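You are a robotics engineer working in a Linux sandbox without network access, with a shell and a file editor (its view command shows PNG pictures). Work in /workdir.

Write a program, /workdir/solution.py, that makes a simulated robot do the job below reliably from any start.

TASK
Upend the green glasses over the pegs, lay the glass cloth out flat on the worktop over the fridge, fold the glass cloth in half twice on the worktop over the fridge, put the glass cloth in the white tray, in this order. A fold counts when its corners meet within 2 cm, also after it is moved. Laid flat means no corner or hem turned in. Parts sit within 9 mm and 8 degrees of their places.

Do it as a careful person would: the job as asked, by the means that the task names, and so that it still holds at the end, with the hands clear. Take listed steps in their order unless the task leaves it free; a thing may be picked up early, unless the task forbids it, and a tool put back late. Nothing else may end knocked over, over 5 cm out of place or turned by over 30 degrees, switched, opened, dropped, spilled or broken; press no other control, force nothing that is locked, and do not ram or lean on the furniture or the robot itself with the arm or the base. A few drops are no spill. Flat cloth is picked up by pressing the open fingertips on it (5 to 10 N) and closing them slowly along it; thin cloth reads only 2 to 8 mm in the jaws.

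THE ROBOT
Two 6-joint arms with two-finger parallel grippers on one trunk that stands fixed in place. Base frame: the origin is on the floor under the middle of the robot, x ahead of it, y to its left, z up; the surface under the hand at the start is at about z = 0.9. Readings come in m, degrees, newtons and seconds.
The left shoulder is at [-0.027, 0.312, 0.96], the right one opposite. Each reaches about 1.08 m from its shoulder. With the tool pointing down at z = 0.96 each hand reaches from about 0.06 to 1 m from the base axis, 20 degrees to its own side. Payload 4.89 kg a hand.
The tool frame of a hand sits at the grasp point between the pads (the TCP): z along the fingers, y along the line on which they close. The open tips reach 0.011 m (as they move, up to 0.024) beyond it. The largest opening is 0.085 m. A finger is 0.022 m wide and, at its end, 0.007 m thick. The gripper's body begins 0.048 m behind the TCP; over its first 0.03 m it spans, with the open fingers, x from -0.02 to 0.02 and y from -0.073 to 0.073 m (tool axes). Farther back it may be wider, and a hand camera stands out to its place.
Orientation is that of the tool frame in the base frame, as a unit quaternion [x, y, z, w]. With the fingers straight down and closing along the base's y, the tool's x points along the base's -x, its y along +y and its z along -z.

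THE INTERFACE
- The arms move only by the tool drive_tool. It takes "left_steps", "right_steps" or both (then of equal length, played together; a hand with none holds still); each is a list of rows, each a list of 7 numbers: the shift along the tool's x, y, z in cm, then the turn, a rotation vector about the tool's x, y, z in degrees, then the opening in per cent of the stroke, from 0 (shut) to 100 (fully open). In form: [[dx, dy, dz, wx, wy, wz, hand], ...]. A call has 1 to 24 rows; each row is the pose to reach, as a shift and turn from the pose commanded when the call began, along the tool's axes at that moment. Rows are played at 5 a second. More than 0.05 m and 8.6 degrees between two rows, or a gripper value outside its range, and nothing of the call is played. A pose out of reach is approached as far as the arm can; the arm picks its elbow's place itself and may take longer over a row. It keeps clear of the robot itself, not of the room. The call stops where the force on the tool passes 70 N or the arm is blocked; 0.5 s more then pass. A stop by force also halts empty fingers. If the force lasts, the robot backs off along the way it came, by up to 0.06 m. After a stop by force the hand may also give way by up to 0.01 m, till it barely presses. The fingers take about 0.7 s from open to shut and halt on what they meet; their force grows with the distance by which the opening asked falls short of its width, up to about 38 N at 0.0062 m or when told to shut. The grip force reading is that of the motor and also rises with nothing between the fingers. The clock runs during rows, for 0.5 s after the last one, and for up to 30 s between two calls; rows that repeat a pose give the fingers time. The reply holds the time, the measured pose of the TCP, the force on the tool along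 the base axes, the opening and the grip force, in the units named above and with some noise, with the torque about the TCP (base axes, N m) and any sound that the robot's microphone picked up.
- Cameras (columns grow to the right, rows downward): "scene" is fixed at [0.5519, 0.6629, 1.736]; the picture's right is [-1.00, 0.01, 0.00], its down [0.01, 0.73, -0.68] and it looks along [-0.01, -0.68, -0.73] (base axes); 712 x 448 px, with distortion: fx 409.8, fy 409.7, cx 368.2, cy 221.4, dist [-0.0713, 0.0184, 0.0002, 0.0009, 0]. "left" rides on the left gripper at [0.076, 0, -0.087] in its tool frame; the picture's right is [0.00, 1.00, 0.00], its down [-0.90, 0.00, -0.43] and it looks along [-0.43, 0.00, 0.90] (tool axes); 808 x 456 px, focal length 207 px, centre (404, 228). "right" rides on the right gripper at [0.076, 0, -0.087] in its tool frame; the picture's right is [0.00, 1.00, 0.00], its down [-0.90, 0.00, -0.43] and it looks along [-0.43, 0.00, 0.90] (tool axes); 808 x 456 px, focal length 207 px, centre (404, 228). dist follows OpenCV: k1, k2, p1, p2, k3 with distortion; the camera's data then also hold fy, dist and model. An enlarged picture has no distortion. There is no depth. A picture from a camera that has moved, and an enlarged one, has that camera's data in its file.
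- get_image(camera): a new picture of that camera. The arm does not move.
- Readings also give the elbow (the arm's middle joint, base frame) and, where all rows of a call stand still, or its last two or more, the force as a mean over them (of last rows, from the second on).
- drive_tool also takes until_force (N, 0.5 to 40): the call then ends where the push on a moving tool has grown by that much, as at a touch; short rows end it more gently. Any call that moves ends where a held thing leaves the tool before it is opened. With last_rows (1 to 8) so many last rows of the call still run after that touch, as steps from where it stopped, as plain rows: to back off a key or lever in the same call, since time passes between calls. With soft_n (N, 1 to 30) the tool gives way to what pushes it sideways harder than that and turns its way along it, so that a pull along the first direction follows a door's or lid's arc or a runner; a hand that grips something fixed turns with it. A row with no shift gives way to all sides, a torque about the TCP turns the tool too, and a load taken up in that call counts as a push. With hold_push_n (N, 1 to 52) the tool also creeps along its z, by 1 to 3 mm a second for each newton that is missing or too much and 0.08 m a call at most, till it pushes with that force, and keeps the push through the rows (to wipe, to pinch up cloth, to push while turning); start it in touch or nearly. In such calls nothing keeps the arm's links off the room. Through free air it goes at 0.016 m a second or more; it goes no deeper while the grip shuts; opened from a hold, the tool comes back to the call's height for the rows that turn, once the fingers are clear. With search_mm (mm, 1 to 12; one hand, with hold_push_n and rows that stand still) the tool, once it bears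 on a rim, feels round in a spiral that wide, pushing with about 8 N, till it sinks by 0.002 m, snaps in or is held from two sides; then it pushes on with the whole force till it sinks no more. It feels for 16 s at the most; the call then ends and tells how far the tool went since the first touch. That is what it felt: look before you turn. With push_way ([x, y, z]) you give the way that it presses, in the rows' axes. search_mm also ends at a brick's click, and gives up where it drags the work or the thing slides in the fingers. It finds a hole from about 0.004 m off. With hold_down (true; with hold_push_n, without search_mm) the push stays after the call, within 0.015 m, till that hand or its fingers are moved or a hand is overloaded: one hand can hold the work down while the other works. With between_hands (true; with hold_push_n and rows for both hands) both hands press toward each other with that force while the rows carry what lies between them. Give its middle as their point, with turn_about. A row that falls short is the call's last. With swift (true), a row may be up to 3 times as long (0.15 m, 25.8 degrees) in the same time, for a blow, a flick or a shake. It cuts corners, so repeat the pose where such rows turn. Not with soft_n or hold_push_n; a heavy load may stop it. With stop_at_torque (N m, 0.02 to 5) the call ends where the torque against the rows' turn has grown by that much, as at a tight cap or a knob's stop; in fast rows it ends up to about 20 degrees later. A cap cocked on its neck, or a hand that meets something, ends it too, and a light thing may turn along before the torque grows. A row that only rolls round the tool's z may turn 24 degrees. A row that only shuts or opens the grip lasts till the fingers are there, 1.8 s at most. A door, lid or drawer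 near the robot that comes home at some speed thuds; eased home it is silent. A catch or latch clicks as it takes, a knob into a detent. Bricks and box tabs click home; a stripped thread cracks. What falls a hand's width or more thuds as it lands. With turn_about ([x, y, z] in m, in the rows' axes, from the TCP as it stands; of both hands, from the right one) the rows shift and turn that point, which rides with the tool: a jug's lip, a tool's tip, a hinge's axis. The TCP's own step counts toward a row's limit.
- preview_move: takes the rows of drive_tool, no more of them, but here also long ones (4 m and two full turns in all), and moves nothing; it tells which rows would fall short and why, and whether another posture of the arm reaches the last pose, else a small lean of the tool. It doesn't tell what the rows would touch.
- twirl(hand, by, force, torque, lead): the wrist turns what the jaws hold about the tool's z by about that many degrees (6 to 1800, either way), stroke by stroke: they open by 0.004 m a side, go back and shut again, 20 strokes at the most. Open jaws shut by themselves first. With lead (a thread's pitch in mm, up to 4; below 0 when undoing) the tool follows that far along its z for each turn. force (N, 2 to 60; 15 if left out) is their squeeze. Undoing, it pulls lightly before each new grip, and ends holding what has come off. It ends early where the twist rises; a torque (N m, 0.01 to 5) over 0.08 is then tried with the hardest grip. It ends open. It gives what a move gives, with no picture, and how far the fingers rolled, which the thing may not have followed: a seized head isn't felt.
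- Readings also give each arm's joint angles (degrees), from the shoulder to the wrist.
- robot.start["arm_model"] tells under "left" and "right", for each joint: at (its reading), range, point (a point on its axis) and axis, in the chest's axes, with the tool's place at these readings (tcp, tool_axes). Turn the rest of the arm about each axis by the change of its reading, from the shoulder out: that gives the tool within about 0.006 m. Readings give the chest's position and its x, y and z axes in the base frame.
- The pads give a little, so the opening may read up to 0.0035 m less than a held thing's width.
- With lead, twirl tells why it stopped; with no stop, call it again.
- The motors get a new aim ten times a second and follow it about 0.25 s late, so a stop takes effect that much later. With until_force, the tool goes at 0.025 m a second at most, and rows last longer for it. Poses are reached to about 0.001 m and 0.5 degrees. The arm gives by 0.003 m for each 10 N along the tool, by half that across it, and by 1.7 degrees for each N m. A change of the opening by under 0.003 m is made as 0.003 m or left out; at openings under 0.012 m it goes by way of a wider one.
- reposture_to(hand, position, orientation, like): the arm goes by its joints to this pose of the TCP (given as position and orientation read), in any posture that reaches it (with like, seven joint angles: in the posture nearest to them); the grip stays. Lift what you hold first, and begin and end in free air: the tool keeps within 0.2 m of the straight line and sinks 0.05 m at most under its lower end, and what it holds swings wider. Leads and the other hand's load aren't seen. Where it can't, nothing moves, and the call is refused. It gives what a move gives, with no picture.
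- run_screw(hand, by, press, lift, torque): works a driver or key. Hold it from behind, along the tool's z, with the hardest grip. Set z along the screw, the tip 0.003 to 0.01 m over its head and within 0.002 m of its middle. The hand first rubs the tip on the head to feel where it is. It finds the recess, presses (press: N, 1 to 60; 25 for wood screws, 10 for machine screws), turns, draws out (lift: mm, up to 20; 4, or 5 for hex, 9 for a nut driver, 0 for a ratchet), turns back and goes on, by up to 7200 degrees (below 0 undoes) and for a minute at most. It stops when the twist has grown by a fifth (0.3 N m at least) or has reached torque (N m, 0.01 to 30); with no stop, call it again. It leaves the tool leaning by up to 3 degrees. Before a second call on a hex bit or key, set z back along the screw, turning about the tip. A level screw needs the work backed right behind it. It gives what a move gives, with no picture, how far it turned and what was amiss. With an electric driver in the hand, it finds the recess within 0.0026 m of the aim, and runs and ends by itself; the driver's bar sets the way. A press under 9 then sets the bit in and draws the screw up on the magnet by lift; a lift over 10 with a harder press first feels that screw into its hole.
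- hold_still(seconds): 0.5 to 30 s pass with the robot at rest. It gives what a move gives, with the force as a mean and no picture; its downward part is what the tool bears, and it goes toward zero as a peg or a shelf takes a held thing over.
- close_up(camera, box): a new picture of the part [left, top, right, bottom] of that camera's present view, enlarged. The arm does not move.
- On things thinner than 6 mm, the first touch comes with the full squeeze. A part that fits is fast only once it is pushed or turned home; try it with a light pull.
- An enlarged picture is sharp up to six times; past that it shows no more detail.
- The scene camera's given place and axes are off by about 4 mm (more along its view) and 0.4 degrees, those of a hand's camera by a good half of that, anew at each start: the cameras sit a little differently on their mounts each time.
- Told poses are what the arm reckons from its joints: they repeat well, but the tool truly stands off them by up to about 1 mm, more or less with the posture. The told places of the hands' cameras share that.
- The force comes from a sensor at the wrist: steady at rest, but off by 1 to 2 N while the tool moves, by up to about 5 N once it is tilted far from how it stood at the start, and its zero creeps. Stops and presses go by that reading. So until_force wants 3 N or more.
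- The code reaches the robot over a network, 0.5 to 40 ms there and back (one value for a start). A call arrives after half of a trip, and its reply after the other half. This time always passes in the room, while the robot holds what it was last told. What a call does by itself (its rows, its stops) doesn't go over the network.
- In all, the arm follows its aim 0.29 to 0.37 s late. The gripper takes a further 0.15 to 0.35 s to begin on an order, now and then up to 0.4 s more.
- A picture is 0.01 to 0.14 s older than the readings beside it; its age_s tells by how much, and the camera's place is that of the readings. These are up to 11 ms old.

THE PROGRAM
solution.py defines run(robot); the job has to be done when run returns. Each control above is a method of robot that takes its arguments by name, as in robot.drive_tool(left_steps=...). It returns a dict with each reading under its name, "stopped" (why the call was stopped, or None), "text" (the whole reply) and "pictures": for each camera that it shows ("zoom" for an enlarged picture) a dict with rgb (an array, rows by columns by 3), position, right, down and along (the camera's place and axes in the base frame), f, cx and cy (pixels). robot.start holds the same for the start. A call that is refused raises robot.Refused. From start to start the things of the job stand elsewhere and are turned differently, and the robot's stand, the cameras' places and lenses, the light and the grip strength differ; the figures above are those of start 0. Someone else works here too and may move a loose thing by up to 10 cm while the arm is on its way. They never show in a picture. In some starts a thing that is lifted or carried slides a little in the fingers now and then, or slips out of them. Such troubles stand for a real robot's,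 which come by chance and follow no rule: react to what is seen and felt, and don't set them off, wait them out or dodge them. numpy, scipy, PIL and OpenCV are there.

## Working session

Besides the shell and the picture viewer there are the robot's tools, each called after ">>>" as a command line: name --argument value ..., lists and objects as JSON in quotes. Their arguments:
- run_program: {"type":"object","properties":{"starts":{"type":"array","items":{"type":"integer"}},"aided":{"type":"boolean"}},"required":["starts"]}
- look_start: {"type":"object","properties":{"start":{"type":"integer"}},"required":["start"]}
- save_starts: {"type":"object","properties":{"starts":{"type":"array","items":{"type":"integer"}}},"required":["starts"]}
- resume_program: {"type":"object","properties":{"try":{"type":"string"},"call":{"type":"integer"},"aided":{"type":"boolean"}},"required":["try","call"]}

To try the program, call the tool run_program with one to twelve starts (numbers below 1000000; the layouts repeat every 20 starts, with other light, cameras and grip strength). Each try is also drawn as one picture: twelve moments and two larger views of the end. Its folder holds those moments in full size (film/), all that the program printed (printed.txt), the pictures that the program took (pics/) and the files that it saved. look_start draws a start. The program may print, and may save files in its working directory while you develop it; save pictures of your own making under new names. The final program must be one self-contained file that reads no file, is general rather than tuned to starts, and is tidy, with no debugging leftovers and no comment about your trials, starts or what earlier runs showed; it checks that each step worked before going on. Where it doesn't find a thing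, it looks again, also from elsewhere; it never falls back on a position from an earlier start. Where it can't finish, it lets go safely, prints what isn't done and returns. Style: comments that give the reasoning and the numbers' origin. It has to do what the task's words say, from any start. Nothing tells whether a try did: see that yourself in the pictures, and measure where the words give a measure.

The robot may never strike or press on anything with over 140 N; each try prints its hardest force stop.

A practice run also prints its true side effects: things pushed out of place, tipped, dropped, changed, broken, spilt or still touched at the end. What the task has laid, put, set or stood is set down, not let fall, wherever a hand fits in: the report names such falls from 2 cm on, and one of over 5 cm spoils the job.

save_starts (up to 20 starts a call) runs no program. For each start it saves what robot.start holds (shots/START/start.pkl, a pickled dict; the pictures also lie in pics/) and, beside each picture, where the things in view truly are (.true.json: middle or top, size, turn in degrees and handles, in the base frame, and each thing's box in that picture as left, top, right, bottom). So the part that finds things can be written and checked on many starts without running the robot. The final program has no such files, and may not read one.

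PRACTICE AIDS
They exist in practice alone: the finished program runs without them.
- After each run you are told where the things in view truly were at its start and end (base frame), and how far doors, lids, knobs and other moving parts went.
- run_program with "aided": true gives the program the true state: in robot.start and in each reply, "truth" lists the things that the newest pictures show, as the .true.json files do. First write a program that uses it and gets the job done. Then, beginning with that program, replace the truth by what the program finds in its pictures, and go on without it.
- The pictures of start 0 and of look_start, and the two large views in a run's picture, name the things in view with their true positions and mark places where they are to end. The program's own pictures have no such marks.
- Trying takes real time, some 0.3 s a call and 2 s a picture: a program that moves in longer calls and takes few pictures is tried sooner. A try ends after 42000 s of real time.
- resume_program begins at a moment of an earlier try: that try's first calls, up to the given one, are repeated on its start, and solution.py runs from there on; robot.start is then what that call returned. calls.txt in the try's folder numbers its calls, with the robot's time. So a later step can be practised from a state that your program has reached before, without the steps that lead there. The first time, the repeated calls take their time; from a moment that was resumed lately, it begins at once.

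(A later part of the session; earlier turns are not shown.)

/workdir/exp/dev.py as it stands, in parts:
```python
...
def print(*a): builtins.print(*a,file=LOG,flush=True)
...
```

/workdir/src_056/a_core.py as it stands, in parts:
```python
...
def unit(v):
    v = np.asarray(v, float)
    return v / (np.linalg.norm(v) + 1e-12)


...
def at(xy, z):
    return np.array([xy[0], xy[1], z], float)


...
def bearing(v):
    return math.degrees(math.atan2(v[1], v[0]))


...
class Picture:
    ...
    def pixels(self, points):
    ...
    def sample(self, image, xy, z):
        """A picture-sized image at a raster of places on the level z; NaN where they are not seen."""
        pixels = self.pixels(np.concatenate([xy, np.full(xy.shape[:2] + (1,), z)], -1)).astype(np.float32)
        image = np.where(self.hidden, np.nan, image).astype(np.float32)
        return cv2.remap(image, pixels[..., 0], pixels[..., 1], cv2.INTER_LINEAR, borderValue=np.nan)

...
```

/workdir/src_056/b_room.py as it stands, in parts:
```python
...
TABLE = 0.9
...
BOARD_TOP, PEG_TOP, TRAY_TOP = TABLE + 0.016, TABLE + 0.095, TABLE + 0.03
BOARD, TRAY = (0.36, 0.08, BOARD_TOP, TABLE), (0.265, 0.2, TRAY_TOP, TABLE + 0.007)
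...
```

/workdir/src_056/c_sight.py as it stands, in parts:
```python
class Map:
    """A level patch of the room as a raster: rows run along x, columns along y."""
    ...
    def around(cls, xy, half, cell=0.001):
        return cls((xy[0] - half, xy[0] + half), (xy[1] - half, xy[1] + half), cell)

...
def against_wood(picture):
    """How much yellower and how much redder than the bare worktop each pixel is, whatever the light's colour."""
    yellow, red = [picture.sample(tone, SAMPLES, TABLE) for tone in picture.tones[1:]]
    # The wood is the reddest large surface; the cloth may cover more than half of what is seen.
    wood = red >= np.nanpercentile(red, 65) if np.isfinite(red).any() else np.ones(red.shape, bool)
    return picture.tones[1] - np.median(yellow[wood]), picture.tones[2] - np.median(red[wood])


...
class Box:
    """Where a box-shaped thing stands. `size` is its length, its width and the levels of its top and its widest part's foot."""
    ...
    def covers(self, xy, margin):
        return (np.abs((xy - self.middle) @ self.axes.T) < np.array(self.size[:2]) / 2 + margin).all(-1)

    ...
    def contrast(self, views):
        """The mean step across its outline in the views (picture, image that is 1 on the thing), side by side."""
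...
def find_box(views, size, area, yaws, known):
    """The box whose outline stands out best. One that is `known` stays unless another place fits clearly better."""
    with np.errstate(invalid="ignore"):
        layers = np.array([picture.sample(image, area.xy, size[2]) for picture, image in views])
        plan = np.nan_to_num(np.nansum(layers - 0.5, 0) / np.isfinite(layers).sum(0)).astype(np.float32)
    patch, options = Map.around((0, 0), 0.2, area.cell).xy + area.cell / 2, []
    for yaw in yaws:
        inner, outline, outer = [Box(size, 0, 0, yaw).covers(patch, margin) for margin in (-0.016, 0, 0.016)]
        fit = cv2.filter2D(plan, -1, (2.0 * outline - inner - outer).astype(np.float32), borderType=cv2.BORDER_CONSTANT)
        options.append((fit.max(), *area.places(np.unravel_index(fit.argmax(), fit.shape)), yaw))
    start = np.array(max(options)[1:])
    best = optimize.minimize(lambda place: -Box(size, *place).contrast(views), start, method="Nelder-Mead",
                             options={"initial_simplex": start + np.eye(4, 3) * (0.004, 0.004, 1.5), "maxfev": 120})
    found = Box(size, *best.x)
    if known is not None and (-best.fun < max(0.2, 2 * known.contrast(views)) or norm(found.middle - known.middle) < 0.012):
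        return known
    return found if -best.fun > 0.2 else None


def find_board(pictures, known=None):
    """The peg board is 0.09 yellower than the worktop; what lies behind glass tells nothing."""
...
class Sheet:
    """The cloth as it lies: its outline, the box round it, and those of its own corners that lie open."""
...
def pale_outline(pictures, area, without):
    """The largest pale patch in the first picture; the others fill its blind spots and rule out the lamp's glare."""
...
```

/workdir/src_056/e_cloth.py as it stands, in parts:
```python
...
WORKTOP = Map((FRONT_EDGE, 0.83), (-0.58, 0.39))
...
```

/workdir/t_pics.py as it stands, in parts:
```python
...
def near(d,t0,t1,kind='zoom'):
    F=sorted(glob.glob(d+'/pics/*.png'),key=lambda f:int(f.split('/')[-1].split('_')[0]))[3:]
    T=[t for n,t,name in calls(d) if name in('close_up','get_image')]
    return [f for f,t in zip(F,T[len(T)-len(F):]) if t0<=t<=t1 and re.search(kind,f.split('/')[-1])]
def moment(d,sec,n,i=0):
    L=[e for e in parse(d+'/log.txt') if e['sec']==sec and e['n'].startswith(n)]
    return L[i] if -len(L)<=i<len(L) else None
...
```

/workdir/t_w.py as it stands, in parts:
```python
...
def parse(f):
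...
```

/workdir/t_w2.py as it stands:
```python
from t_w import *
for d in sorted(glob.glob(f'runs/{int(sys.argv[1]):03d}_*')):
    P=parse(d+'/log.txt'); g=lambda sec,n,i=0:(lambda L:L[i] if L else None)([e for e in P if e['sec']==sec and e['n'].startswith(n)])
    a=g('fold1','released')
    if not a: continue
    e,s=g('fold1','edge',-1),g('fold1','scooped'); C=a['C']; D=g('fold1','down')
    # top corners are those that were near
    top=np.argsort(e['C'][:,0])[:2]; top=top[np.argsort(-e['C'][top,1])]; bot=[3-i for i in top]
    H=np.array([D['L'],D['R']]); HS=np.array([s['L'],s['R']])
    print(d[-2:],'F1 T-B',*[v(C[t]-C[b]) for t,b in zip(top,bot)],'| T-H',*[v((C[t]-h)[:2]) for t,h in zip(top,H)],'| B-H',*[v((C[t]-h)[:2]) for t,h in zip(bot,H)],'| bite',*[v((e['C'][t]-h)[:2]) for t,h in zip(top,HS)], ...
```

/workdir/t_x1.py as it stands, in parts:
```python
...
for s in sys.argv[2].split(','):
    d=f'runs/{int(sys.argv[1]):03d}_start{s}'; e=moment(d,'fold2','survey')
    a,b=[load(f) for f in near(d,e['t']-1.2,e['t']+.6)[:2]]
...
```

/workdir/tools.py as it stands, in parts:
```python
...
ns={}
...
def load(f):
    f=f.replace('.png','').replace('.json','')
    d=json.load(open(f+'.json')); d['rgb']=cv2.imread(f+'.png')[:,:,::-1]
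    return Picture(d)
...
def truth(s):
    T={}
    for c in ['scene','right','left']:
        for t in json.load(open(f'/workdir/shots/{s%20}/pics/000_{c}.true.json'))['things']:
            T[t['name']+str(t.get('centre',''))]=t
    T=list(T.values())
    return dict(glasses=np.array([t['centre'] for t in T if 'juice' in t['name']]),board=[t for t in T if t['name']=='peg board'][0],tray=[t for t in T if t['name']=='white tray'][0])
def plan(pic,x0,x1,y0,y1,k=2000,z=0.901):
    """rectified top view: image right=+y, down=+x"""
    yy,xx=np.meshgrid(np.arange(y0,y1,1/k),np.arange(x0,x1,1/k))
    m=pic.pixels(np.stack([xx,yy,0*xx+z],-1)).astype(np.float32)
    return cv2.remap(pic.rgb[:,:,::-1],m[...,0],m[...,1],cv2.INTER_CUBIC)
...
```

View /workdir/v/a.png

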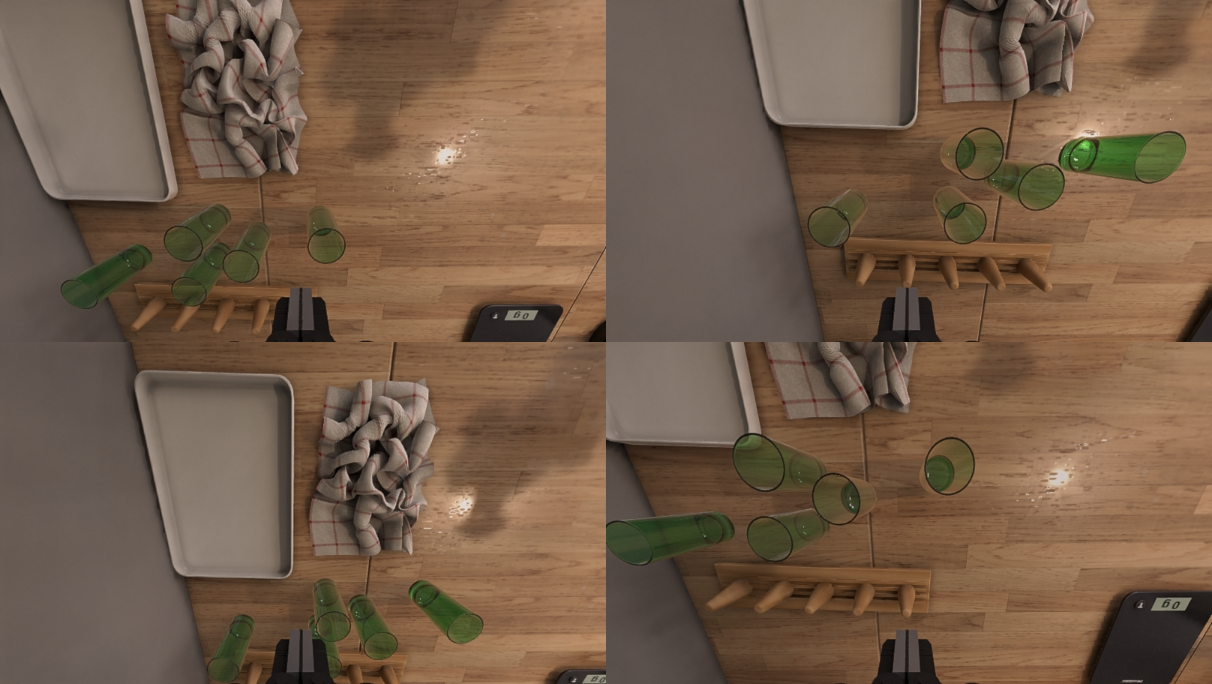

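```bash
cd /workdir && cat > t_y3.py <<'E'
from tools import *
import json
# board contrast at the true place in the first survey of every run
rows=[]
for d in sorted(glob.glob('runs/05[0-9]_start*')+glob.glob('runs/04[2]_start*')):
    F=sorted(glob.glob(d+'/pics/*zoom.png'))[:4]
    if not F or int(F[0].split('/')[-1].split('_')[0])>8: continue
    s=int(d.split('start')[1]); b=truth(s)['board']; B=Box(BOARD,*b['centre'][:2],b['turn'] if 'turn' in b else b['yaw'])
    F=F[:2] if s!=111 else F
    ps=[load(f) for f in F]; views=[]; ys=[]
    for p in ps:
        y,r=against_wood(p); views.append((p,np.where(r<-.1,np.nan,np.clip(y/.09,0,1))))
        A=Map.around(B.middle,.25,.003); ins=B.covers(A.xy,-.006); out=B.covers(A.xy,.03)&~B.covers(A.xy,.01)
        Y=p.sample(np.where(r<-.1,np.nan,y),A.xy,BOARD_TOP); ys.append((np.nanmedian(Y[ins]),np.nanmedian(Y[out])))
    f=find_board(ps)
    rows.append((round(B.contrast(views),2),s,np.round(ys[1],3),round(float(ps[1].rgb.mean())),None if f is None else (np.round((f.middle-B.middle)*1000),round(f.contrast(views),2))))
for r in sorted(rows,key=lambda r:r[0])[:14]+sorted(rows,key=lambda r:r[0])[-3:]: print(*r)
print(len(rows))
E
python3 t_y3.py 2>&1 | grep -v Warn
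```

```text
0.17 82 [0.13  0.009] 93 (array([-5., -1.]), 0.29)
0.17 89 [ 0.115 -0.01 ] 111 (array([-7., -2.]), 0.31)
0.19 108 [ 0.112 -0.01 ] 117 (array([-3., -1.]), 0.25)
0.2 109 [ 0.11  -0.009] 95 (array([-5., -2.]), 0.33)
0.21 105 [ 0.104 -0.024] 82 (array([ 6., -2.]), 0.4)
0.22 88 [ 0.125 -0.   ] 120 (array([-3., -1.]), 0.32)
0.22 111 [ 0.107 -0.014] 95 (array([ 3., -3.]), 0.2)
0.23 63 [0.137 0.015] 89 (array([-1., -4.]), 0.36)
0.24 41 [ 0.116 -0.011] 83 (array([-3., -3.]), 0.38)
0.24 60 [0.122 0.003] 93 (array([ 5., -1.]), 0.36)
0.24 66 [ 0.121 -0.014] 82 (array([ 2., -4.]), 0.33)
0.24 86 [ 0.109 -0.012] 105 (array([ 3., -4.]), 0.37)
0.25 38 [0.117 0.01 ] 122 (array([-3., -4.]), 0.35)
0.25 40 [ 0.106 -0.015] 98 (array([5., 2.]), 0.36)
0.42 39 [ 0.111 -0.015] 92 (array([ 2., -2.]), 0.48)
0.44 45 [ 0.12  -0.018] 87 (array([-1., -0.]), 0.46)
0.44 79 [ 0.12  -0.014] 80 (array([-1., -1.]), 0.47)
72
```

```bash
cd /workdir && cat > t_y3.py <<'E'
from tools import *
from multiprocessing import Pool
def one(d):
    F=sorted(glob.glob(d+'/pics/*zoom.png'))[:2]
    if not F or int(F[0].split('/')[-1].split('_')[0])>8: return
    s=int(d.split('start')[1]); b=truth(s)['board']; B=Box(BOARD,*b['centre'][:2],b['turn'] if 'turn' in b else b['yaw'])
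    ps=[load(f) for f in F]; views=[];blind=[]
    for p in ps:
        y,r=against_wood(p); im=np.where(r<-.1,np.nan,np.clip(y/.09,0,1)); views.append((p,im))
        m=np.zeros(im.shape,np.uint8)
        for z in (TABLE,PEG_TOP):
            q=np.array([at(B.middle+np.array([a*.19,b*.05])@B.axes,zz) for a in(1,-1) for b in (1,-1) for zz in (TABLE,z)])
            cv2.fillConvexPoly(m,cv2.convexHull(np.round(p.pixels(q)).astype(np.int32)),1)
        blind.append((p,np.where(m>0,np.nan,im)))
    out=[]
    for V in (views,blind):
        keep=ns['Box'].contrast; rec=[]
        def c(self,v): 
            x=keep(self,v); rec.append((x,self)); return x
        ns['Box'].contrast=c; find_box(V,BOARD,Map((0.55, 1.06), (-0.6, 0.15), 0.004), range(-130, -49, 4),None); ns['Box'].contrast=keep
        x,f=max(rec,key=lambda r:r[0]); out+=[round(x,2),round(max(f.contrast([v]) for v in V),2)]
    return (*out,s)
R=[r for r in Pool(8).map(one,sorted(glob.glob('runs/05[0-9]_start*')+glob.glob('runs/04[2]_start*'))) if r]
R=np.array(R); print(R[np.argsort(R[:,1])[:6]]); print(R[np.argsort(-R[:,3])[:6]])
E
python3 t_y3.py 2>&1 | grep -v Warn; nproc
```

```text
[[2.50e-01 2.60e-01 1.00e-02 1.00e-02 1.08e+02]
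 [2.00e-01 2.60e-01 0.00e+00 1.00e-02 1.11e+02]
 [2.80e-01 3.10e-01 1.00e-02 1.00e-02 4.80e+01]
 [2.90e-01 3.40e-01 0.00e+00 0.00e+00 8.20e+01]
 [3.20e-01 3.40e-01 1.00e-02 1.00e-02 8.80e+01]
 [3.50e-01 3.60e-01 1.00e-02 2.00e-02 7.20e+01]]
[[4.4e-01 4.9e-01 1.0e-02 2.0e-02 3.7e+01]
 [3.8e-01 4.4e-01 1.0e-02 2.0e-02 4.2e+01]
 [3.8e-01 5.2e-01 1.0e-02 2.0e-02 4.1e+01]
 [3.6e-01 3.6e-01 1.0e-02 2.0e-02 4.0e+01]
 [3.6e-01 4.3e-01 2.0e-02 2.0e-02 5.0e+01]
 [3.8e-01 4.8e-01 1.0e-02 2.0e-02 5.1e+01]]
2
```

```bash
cd /workdir && cat > t_y4.py <<'E'
# top views of the first surveys of the flat stage
from t_pics import *
from t_v import load,plan
rows=[]
for s in sys.argv[2].split(','):
    d=f'runs/{int(sys.argv[1]):03d}_start{s}'; ims=[]
    for i in eval(sys.argv[3]):
        e=moment(d,'flat','survey',i)
        a,b=[load(f) for f in near(d,e['t']-1.2,e['t']+.6)[:2]]
        y0=float(sys.argv[4]) if len(sys.argv)>4 else -.42; k=int(sys.argv[5]) if len(sys.argv)>5 else 640
        im=plan(b if y0<-.3 else a,.28,.78,y0,y0+.56,k=k); cv2.putText(im,f'{s}/{i}',(3,14),0,.5,(0,255,255),1); ims.append(im)
    rows.append(np.hstack(ims))
if len(ims)<=2 and len(rows)%2==0: rows=[np.hstack(rows[i:i+2]) for i in range(0,len(rows),2)]
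cv2.imwrite('v/a.png',np.vstack(rows))
E
python3 t_y4.py 56 102,100,103,106,110,107 0,1
```

```text
(no output)
```

View /workdir/v/a.png

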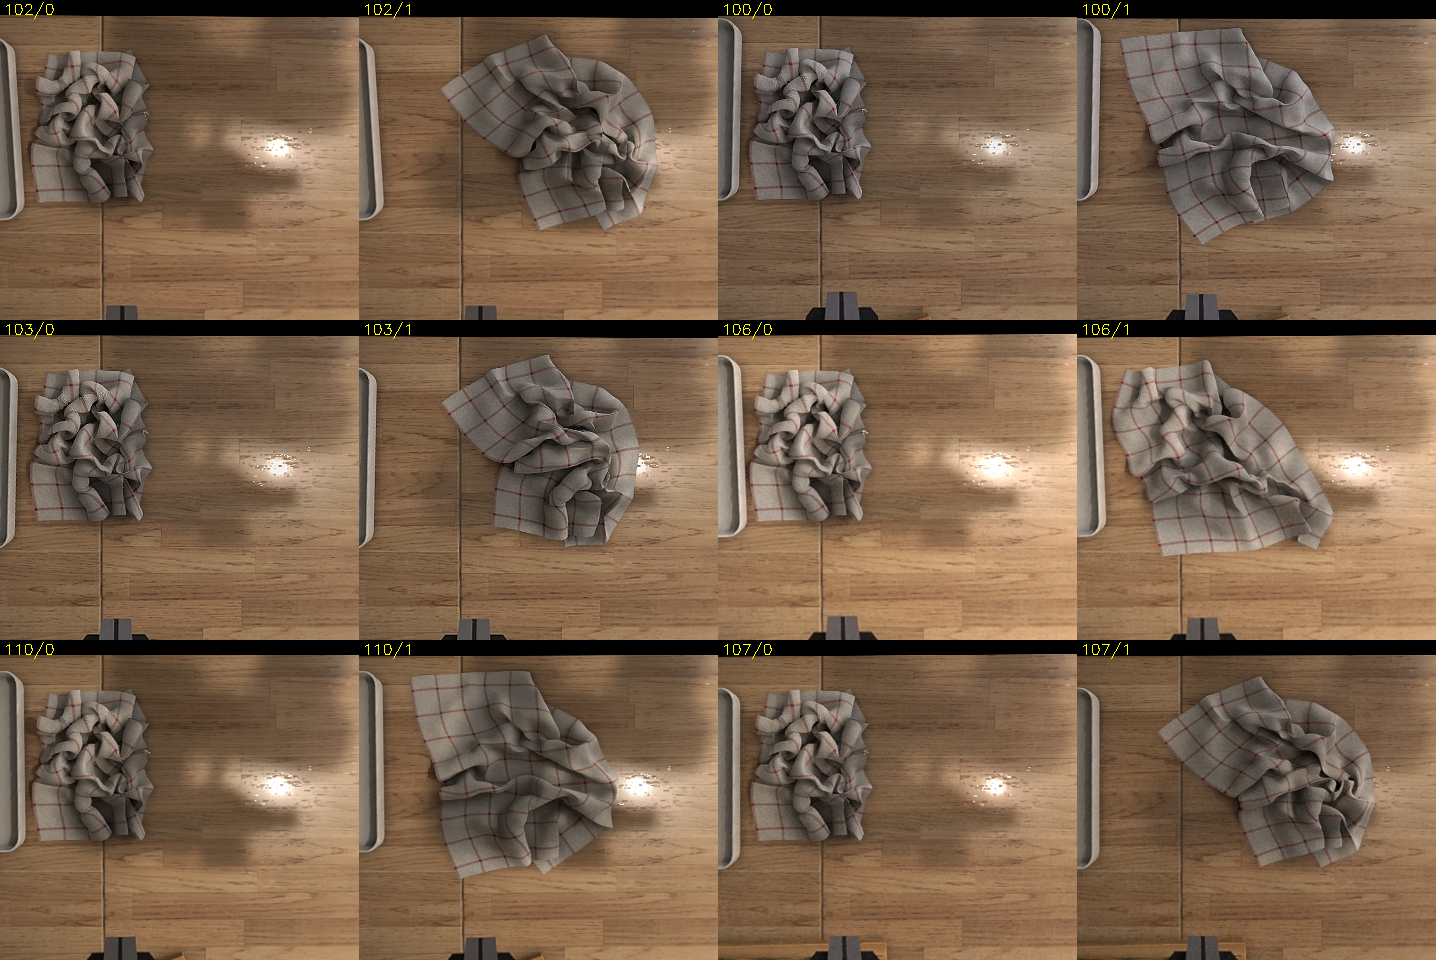

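```bash
cd /workdir && sed -i 's/    return found if -best.fun > 0.2 else None/    return found if -best.fun > 0.1 else None/' src/c_sight.py && cat > t_y5.py <<'E'
from t_pics import *
from tools import *
ns['print']=lambda *a:None; ns['mm']=lambda p:''
for run in sys.argv[1].split(','):
  for d in sorted(glob.glob(f'runs/{int(run):03d}_*')):
    L=[e for e in parse(d+'/log.txt') if e['sec']=='flat' and e['n']=='survey']
    if len(L)<2: continue
    e=L[0]; ps=[load(f) for f in near(d,e['t']-1.2,e['t']+.6)[:2]]; s=int(d.split('start')[1]); t=truth(s)['tray']
    tr=Box(TRAY,*t['centre'][:2],t.get('turn',t.get('yaw')))
    S=Sheet(pale_outline(ps,WORKTOP,tr.covers(WORKTOP.xy,.035)),ps)
    shift=np.array([.49,.04])-S.middle; st=S.middle-.03*unit(shift)+(.05,0)
    print(s,np.round(S.middle*1000),np.round(st*1000),round(bearing(shift),1),L[1]['open'],*map(v,L[1]['C'][:,:2]))
E
python3 t_y5.py 54,55,56 2>&1 | sort -k5,5
```

```text
100 [ 475. -265.] [ 523. -295.] 87.1 0.55 (346,-354) (665,-228) (632,-144) (354,-175)
101 [ 474. -270.] [ 522. -300.] 87.0 0.46 (428,-296) (637,-141) (638,-55) (367,-153)
102 [ 476. -270.] [ 524. -300.] 87.4 0.48 (421,-295) (638,-141) (638,-41) (363,-151)
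103 [ 476. -269.] [ 525. -299.] 87.4 0.45 (412,-291) (602,-210) (635,-97) (365,-145)
104 [ 478. -269.] [ 526. -299.] 87.7 0.48 (423,-297) (636,-138) (640,-23) (366,-154)
105 [ 476. -267.] [ 525. -297.] 87.4 0.47 (431,-303) (633,-136) (634,-30) (369,-164)
106 [ 477. -265.] [ 525. -295.] 87.5 0.53 (358,-345) (649,-290) (640,-49) (348,-223)
107 [ 475. -267.] [ 524. -297.] 87.2 0.46 (427,-299) (635,-139) (637,-43) (369,-159)
108 [ 473. -270.] [ 522. -300.] 86.9 0.48 (420,-297) (638,-142) (640,-44) (366,-151)
109 [ 473. -275.] [ 521. -304.] 86.8 0.46 (426,-304) (632,-144) (633,-54) (362,-160)
110 [ 476. -263.] [ 525. -293.] 87.4 0.55 (339,-342) (653,-266) (648,-134) (359,-166)
72 [ 478. -264.] [ 527. -294.] 87.7 0.58 (393,-378) (679,-68) (585,-8) (357,-227)
73 [ 475. -272.] [ 523. -302.] 87.2 0.49 (428,-312) (637,-144) (637,-24) (363,-170)
74 [ 475. -269.] [ 523. -299.] 87.2 0.46 (430,-303) (642,-134) (638,-57) (365,-159)
75 [ 473. -268.] [ 521. -298.] 86.8 0.48 (420,-298) (633,-147) (637,-19) (370,-160)
76 [ 477. -274.] [ 526. -304.] 87.7 0.48 (435,-312) (641,-131) (632,-33) (364,-172)
77 [ 476. -275.] [ 525. -305.] 87.5 0.48 (419,-300) (637,-139) (635,-39) (363,-156)
78 [ 478. -271.] [ 527. -300.] 87.8 0.48 (437,-301) (639,-135) (633,-29) (366,-162)
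79 [ 476. -275.] [ 525. -304.] 87.5 0.47 (425,-305) (636,-148) (639,-32) (374,-167)
80 [ 473. -266.] [ 522. -296.] 86.9 0.46 (420,-295) (638,-135) (638,-47) (367,-152)
81 [ 476. -266.] [ 525. -296.] 87.5 0.47 (415,-324) (646,-131) (636,-40) (364,-186)
82 [ 476. -271.] [ 524. -301.] 87.3 0.48 (412,-300) (637,-142) (636,-42) (358,-155)
83 [ 473. -271.] [ 521. -301.] 86.9 0.47 (426,-299) (638,-144) (643,-46) (364,-155)
84 [ 475. -270.] [ 523. -300.] 87.2 0.47 (432,-298) (638,-142) (638,-44) (367,-155)
85 [ 476. -269.] [ 525. -299.] 87.4 0.46 (426,-302) (638,-139) (635,-49) (368,-159)
86 [ 477. -267.] [ 526. -297.] 87.6 0.47 (434,-306) (638,-132) (634,-27) (368,-169)
87 [ 477. -266.] [ 525. -295.] 87.5 0.47 (431,-303) (635,-132) (635,-26) (375,-169)
89 [ 474. -271.] [ 523. -301.] 87.1 0.47 (437,-296) (637,-136) (637,-39) (367,-154)
90 [ 472. -264.] [ 520. -294.] 86.6 0.56 (392,-380) (678,-80) (608,-14) (348,-229)
91 [ 476. -271.] [ 524. -301.] 87.4 0.46 (428,-305) (637,-142) (634,-46) (369,-164)
96 [ 472. -276.] [ 521. -306.] 86.8 0.47 (416,-300) (640,-138) (636,-46) (363,-153)
97 [ 475. -273.] [ 523. -303.] 87.2 0.49 (428,-310) (639,-138) (633,-21) (369,-172)
98 [ 477. -270.] [ 525. -300.] 87.6 0.48 (434,-308) (638,-136) (632,-34) (360,-165)
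99 [ 475. -272.] [ 524. -302.] 87.3 0.48 (431,-307) (640,-135) (632,-36) (367,-165)
```

```bash
cd /workdir && python3 t_w2.py 56 | cut -c1-150; python3 t_w.py 56 fold1 aside | grep aside | tr -d '\n'; echo; sed -n '/== fold2/,/== tray/p' runs/056_start101/log.txt | cut -c1-170; for d in runs/055_* runs/056_*; do s=${d#*start}; t=$(grep "   tray (" $d/log.txt | tail -1); [ -n "$t" ] && python3 - "$s" "$t" "$(grep -E '^[0-9]+ laid' $d/log.txt | tail -1)" "$(grep -E '^[0-9]+ end' $d/log.txt | tail -1)" <<'E'
import sys,json,re,numpy as np
s=int(sys.argv[1]); T=[t for c in ('scene','right') for t in json.load(open(f'shots/{s%20}/pics/000_{c}.true.json'))['things'] if t['name']=='white tray'][0]['centre']
g=lambda l:[np.array(eval(x)) for x in re.findall(r'\(.*?\)',l)]
e=g(sys.argv[2])[0]; L=g(sys.argv[3]); E=g(sys.argv[4]); T=np.array(T[:2])*1000
print(s,'est err',np.round(e-T),'hands',np.round((L[0]+L[1])[:2]/2-T),'corners x',np.round([c[0]-T[0] for c in E[2:6]]),'y',np.round([c[1]-T[1] for c in E[2:6]]),'z',np.array([c[2] for c in E[2:6]]))
E
done
```

```text
01 F1 T-B (7,-10,1) (14,-7,0) | T-H (17,15) (24,-19) | B-H (10,25) (10,-12) | bite (-6,16) (-10,-20) z [-5  3] | held (-9,13,14) (-8,-20,13) hands 402
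02 F1 T-B (-1,-2,6) (8,-6,1) | T-H (16,25) (20,-26) | B-H (17,27) (12,-20) | bite (-9,25) (-9,-23) z [-5 -4] | held (-8,25,7) (-8,-25,12) hands 389 38
04 F1 T-B (4,-10,6) (1,-6,2) | T-H (26,22) (24,-25) | B-H (22,32) (23,-19) | bite (-9,23) (-14,-23) z [-13   0] | held (-14,18,18) (-13,-23,12) hands 
05 F1 T-B (5,-2,4) (11,-6,1) | T-H (15,22) (22,-25) | B-H (10,24) (11,-19) | bite (-4,21) (-8,-25) z [-2 -7] | held (-7,21,10) (-10,-25,15) hands 392 
07 F1 T-B (1,-5,1) (3,-5,1) | T-H (18,19) (14,-24) | B-H (17,24) (11,-19) | bite (-8,20) (-7,-24) z [-4  5] | held (-8,18,11) (-8,-24,7) hands 393 387
08 F1 T-B (3,-8,3) (6,-6,2) | T-H (13,15) (19,-20) | B-H (10,23) (13,-14) | bite (-7,17) (-6,-19) z [-2  2] | held (-7,15,10) (-7,-19,11) hands 400 39
09 F1 T-B (4,-10,5) (4,-6,1) | T-H (19,19) (15,-21) | B-H (15,29) (11,-15) | bite (-8,22) (-5,-21) z [-7  7] | held (-10,17,14) (-5,-22,6) hands 395 3
10 F1 T-B (5,-7,1) (14,2,10) | T-H (29,-17) (49,-53) | B-H (24,-10) (35,-55) | bite (-12,25) (-5,-22) z [ -5 -13] | held (-14,19,18) (-14,-19,19) hand
      aside -8 1      aside -5 1      aside -5 1      aside -5 1      aside -4 1      aside -6 1      aside -6 1      aside -7 1
== fold2
   line 0.05850000000000001
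532 shoved L(367,60,2)w85.5 R(451,-301,284)w85.3 T 0.52 (726,157,1) (291,140,1) (282,133,-5) (720,143,1) G 15 13 all 445
   over 0.19 0.25 16
   over 0.22 0.27 1
537 edge (-1,-2) (287,146) (284,-8) L(302,109,77)w85.3 R(303,14,76)w85.3 T 0.52 (726,157,1) (290,140,1) (281,133,-5) (719,143,1) G 16 13 all 446
548 shoved L(368,60,2)w85.5 R(451,-301,284)w85.3 T 0.51 (718,157,1) (284,131,-2) (277,124,-10) (712,143,1) G 15 13 all 442
   over 0.18 0.23 8
   over 0.23 0.31 10
552 edge (-1,-2) (280,139) (278,-17) L(302,109,77)w85.3 R(302,14,75)w85.3 T 0.52 (718,157,1) (283,130,-2) (276,124,-11) (711,143,1) G 16 13 all 443
562 scooped L(294,116,5)w2.7 R(295,5,5)w2.5 T 0.5 (707,157,1) (282,128,22) (278,120,26) (703,141,1) G 16 10 all 431
   span 0.11 [-0.8 -2.1  1.6] [-0.4  2.4  0.5]
568 drawn L(196,116,110)w2.5 R(197,6,108)w2.5 T 0.44 (563,162,1) (194,128,130) (193,120,137) (560,145,1) G 17 11 all 396
   tip (594,134) (563,166)
   tip (594,-12) (565,4)
   aside -8 1
571 apex L(380,116,224)w2.5 R(379,6,221)w2.5 T 0.25 (563,162,1) (380,128,244) (379,120,251) (560,145,1) G 17 11 all 313
577 down L(567,119,15)w2.5 R(541,13,27)w2.5 T 0.26 (563,161,1) (582,130,26) (587,123,34) (560,145,1) G 16 12 all 56
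582 released L(571,160,111)w24.5 R(545,-23,123)w23.5 T 0.27 (564,161,1) (592,130,1) (594,129,3) (560,145,1) G 16 3 all 44
   S 0.258 (154,212,172,203) (365,-9)46L80 (590,126)-150L36 (355,147)-49S67
586 survey L(572,210,335)w0.0 R(560,-229,326)w0.0 T 0.27 (564,161,1) (592,130,1) (594,129,3) (560,145,1) G 16 3 all 44
== tray
84 est err [-1.  3.] hands [-80.   2.] corners x [-121. -104. -107. -106.] y [68. 80. 83. 69.] z [ 5  8  5 11]
85 est err [-4.  1.] hands [-78.   4.] corners x [-116. -104. -109. -101.] y [68. 78. 83. 71.] z [ 7 10  5 12]
86 est err [-1.  0.] hands [-82.   2.] corners x [-118.  -94.  -94. -108.] y [67. 74. 75. 55.] z [ 9  7  5 12]
87 est err [-4.  0.] hands [-73.   5.] corners x [-126. -112. -114. -115.] y [69. 84. 82. 67.] z [ 5  9  5 15]
89 est err [-4.  0.] hands [-80.   4.] corners x [-114.  -99. -102. -100.] y [78. 77. 81. 75.] z [ 5  7  5 10]
90 est err [-1.  4.] hands [-76.   8.] corners x [-110.  -98. -101.  -99.] y [68. 70. 79. 65.] z [10  7  5 11]
91 est err [-2.  2.] hands [-79.   8.] corners x [-111.  -97.  -99.  -99.] y [86. 85. 91. 76.] z [ 8  8  5 13]
96 est err [-2.  5.] hands [-74.   8.] corners x [-112.  -96. -100. -102.] y [70. 81. 85. 71.] z [12  7  5 11]
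97 est err [-2.  0.] hands [-78.   6.] corners x [-105.  -92.  -92.  -94.] y [75. 80. 83. 72.] z [ 7  7  5 10]
98 est err [1. 0.] hands [-72.   0.] corners x [-122.  -91. -108. -118.] y [76. 68. 71. 72.] z [ 6 19  9  7]
99 est err [3. 1.] hands [-68.   9.] corners x [-94. -86. -84. -93.] y [82. 83. 86. 63.] z [ 6  6  5 11]
101 est err [1. 3.] hands [-73.   4.] corners x [-101. -120. -125.  -94.] y [-72. -37. -39. -57.] z [5 5 5 5]
102 est err [1. 1.] hands [-75.   1.] corners x [-104.  -92.  -92. -100.] y [-73. -72. -73. -67.] z [ 6 10 12  5]
104 est err [-1.  2.] hands [-76.   3.] corners x [-116. -108. -109. -111.] y [-60. -57. -53. -61.] z [ 7  8 11  5]
105 est err [5. 0.] hands [-68.   4.] corners x [-102.  -92.  -89.  -97.] y [-68. -71. -67. -58.] z [ 5 11 12  5]
107 est err [-2.  3.] hands [-74.   8.] corners x [-110. -106. -106. -104.] y [-55. -54. -53. -54.] z [ 7  9 11  5]
108 est err [-2.  2.] hands [-77.   3.] corners x [-126. -114. -104. -123.] y [-60. -62. -65. -60.] z [19  9 12  5]
109 est err [-4.  2.] hands [-80.   6.] corners x [-129. -122. -121. -125.] y [-55. -54. -50. -55.] z [14 13 15  5]
```

```bash
cd /workdir && cat > t_y6.py <<'E'
# top views of all surveys of the flat stage of one start, with true corners
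from t_pics import *
from t_v import load,plan
d=f'runs/{int(sys.argv[1]):03d}_start{sys.argv[2]}'; ims=[]; k=int(sys.argv[4]) if len(sys.argv)>4 else 440
L=[e for e in parse(d+'/log.txt') if e['sec']=='flat' and e['n']=='survey']
for i in eval(sys.argv[3]):
    if i>=len(L): break
    e=L[i]; a,b=[load(f) for f in near(d,e['t']-1.2,e['t']+.6)[:2]]
    im=plan(a,.27,.8,-.26,.37,k=k); cv2.putText(im,f"{i}:{e['t']}",(3,14),0,.5,(0,255,255),1)
    for j,c in enumerate(e['C']): cv2.putText(im,str(j),(int((c[1]/1000+.26)*k)-4,int((c[0]/1000-.27)*k)+4),0,.45,(0,255,0),1)
    ims.append(im)
n=1400//ims[0].shape[1]; ims+=[ims[0]*0]*(-len(ims)%n)
cv2.imwrite('v/a.png',np.vstack([np.hstack(ims[i:i+n]) for i in range(0,len(ims),n)]))
E
python3 t_y6.py 56 103 "range(1,21)"; cp v/a.png v/b.png; python3 t_y6.py 56 110 "[2,3,4,5,6,7,9,11,12,13]"
```

```text
(no output)
```

View /workdir/v/b.png

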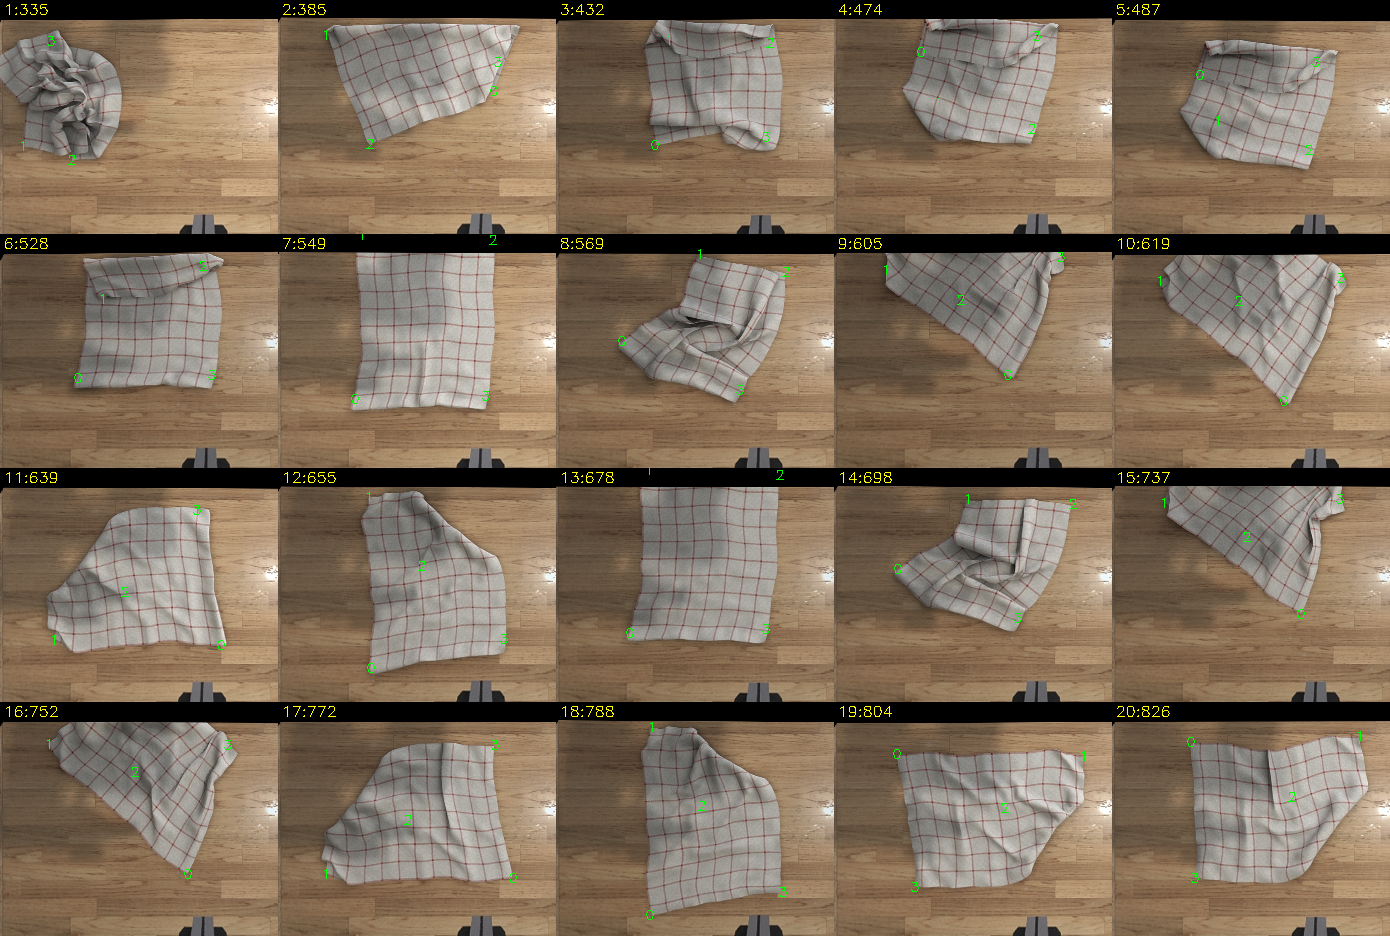

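View /workdir/v/a.png

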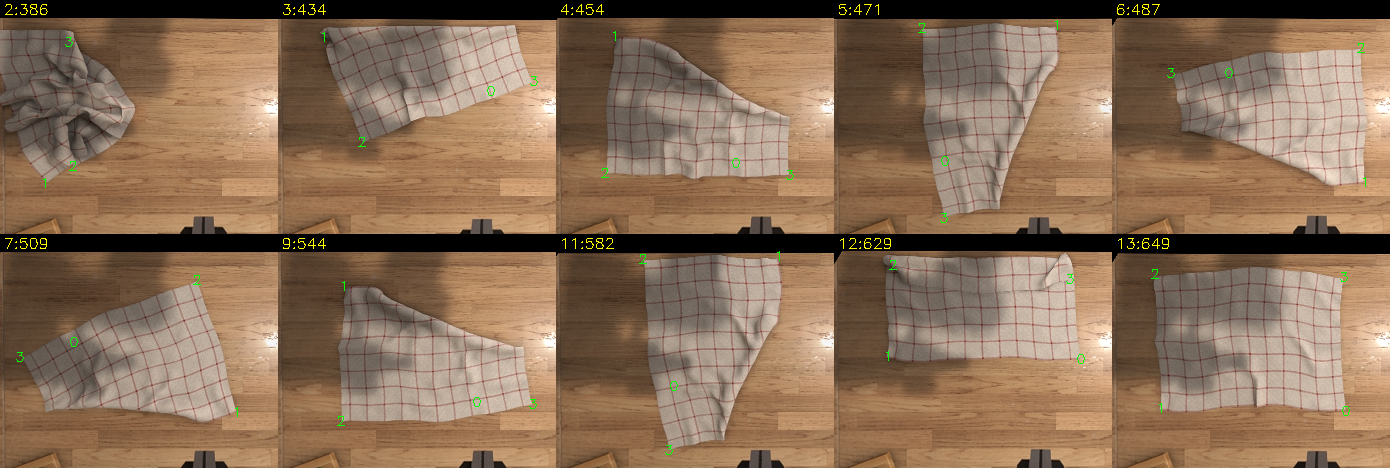

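```bash
cd /workdir && sed -n '/^359 survey/,/^424 survey/p' runs/056_start100/log.txt | cut -c1-160; sed -n '/^373 survey/,/^434 survey/p' runs/056_start110/log.txt | cut -c1-160; python3 - <<'E'
from t_w import *
for d in sorted(glob.glob('runs/05[56]_*')):
    P=[e for e in parse(d+'/log.txt') if e['sec']=='tray']
    S=[e for e in P if e['n']=='scooped']; E=[e for e in P if e['n']=='end']; L=[e for e in P if e['n']=='laid']; J=[e for e in P if e['n'].startswith('edge')]
    if E: print(d[-3:],'jut x',J[-1]['C'][:,0]-294,'end - hands',E[-1]['C'][:,0]-(L[-1]['L'][0]+L[-1]['R'][0])//2)
E
```

```text
359 survey L(571,209,336)w0.0 R(560,-229,326)w0.0 T 0.56 (443,-320,1) (689,38,3) (647,1,1) (370,-163,1) D 380 377
   dent 0 -46
   option False (0, 180) 55 0.094
   tip (686,40) (688,41)
   tip (442,-316) (441,-319)
371 pinched L(652,20,2)w2.0 R(448,-278,1)w0.7 T 0.53 (447,-289,1) (692,33,4) (657,7,1) (370,-160,1) D 363 375
   tip (441,-319) (446,-316)
388 pinched L(650,17,2)w2.0 R(454,-267,1)w2.4 T 0.53 (455,-284,1) (690,32,5) (656,5,1) (370,-160,1) D 352 373
   span 0.335 [-0.4 -9.6  0.4] [0.3 8.7 0.6]
394 hang L(500,231,357)w2.0 R(500,-110,354)w2.7 T 0.19 (508,-132,335) (520,240,320) (481,284,151) (426,-122,141) D 456 415
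401 laid L(352,232,8)w2.0 R(350,-114,10)w3.1 T 0.65 (358,-145,1) (391,240,2) (527,286,1) (499,-133,1) D 463 388
   S 0.267 (190,96,251,198) (578,-52)-95S112
410 survey L(570,214,336)w0.0 R(560,-234,329)w2.0 T 0.24 (514,-248,314) (494,-158,5) (580,-55,1) (472,-203,96) D 374 104
   dent 16 -35
   S 0.292 (141,166,213,202) (578,-51)-95S55
424 survey L(571,214,336)w0.0 R(561,-231,325)w0.0 T 0.3 (469,-106,3) (493,-157,3) (580,-54,1) (481,-233,10) D 123 77
373 survey L(571,209,335)w0.0 R(561,-229,325)w0.0 T 0.55 (339,-342,1) (653,-266,3) (648,-134,1) (359,-166,1) D 372 311
   S 0.516 (183,370,257,233) (338,-280)52L81 (683,-155)174S76 (340,-97)-33S63
386 survey L(571,209,334)w0.0 R(559,-229,326)w0.0 T 0.56 (336,-282,1) (686,-160,3) (649,-96,1) (367,-105,1) D 364 324
   option False (0, 0) 172 0.019
   tip (341,-98) (340,-98)
   tip (683,-155) (684,-158)
406 pinched L(362,-112,3)w7.6 R(659,-153,1)w3.2 T 0.54 (314,-264,1) (674,-156,2) (649,-96,1) (360,-121,0) D 375 316
   span 0.433 [ 0.3 -2.3  0. ] [ 0.2  2.9 -0.1]
419 hang L(500,279,359)w2.0 R(500,-160,360)w3.2 T 0.14 (493,218,229) (501,-174,356) (517,-64,138) (494,320,241) D 297 507
426 laid L(352,276,8)w2.0 R(350,-156,9)w3.2 T 0.62 (481,226,2) (351,-170,5) (591,-69,3) (464,324,1) D 315 507
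   S 0.612 (440,267,409,135) (593,-69)156L96 (456,317)-115S94
434 survey L(570,211,337)w0.0 R(560,-231,325)w0.0 T 0.63 (479,224,1) (355,-157,9) (593,-70,4) (456,320,1) D 315 488
t84 jut x [-18   1  -3 -10] end - hands [-41 -24 -27 -26]
t85 jut x [-24 -16 -20 -16] end - hands [-38 -26 -31 -23]
t86 jut x [-18   2   0 -10] end - hands [-36 -12 -12 -26]
t87 jut x [-24 -16 -15 -22] end - hands [-53 -39 -41 -42]
t89 jut x [-22  -7  -9 -13] end - hands [-34 -19 -22 -20]
t90 jut x [-20  -8  -9 -12] end - hands [-33 -21 -24 -22]
t91 jut x [-21  -3  -7 -12] end - hands [-32 -18 -20 -20]
t96 jut x [-27 -12 -15 -21] end - hands [-38 -22 -26 -28]
t97 jut x [-22  -8 -10 -17] end - hands [-26 -13 -13 -15]
t98 jut x [-20  -6 -15 -18] end - hands [-50 -19 -36 -46]
t99 jut x [-21 -14 -13 -17] end - hands [-25 -17 -15 -24]
101 jut x [-13 -31 -34 -10] end - hands [-28 -47 -52 -21]
102 jut x [-21 -11 -11 -19] end - hands [-29 -17 -17 -25]
104 jut x [-23 -18 -22 -20] end - hands [-40 -32 -33 -35]
105 jut x [-21 -13 -11 -19] end - hands [-34 -24 -21 -29]
107 jut x [-21 -18 -20 -17] end - hands [-35 -31 -31 -29]
108 jut x [-17   0  -2 -12] end - hands [-49 -37 -27 -46]
109 jut x [-17  -7 -10 -10] end - hands [-49 -42 -41 -45]
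```

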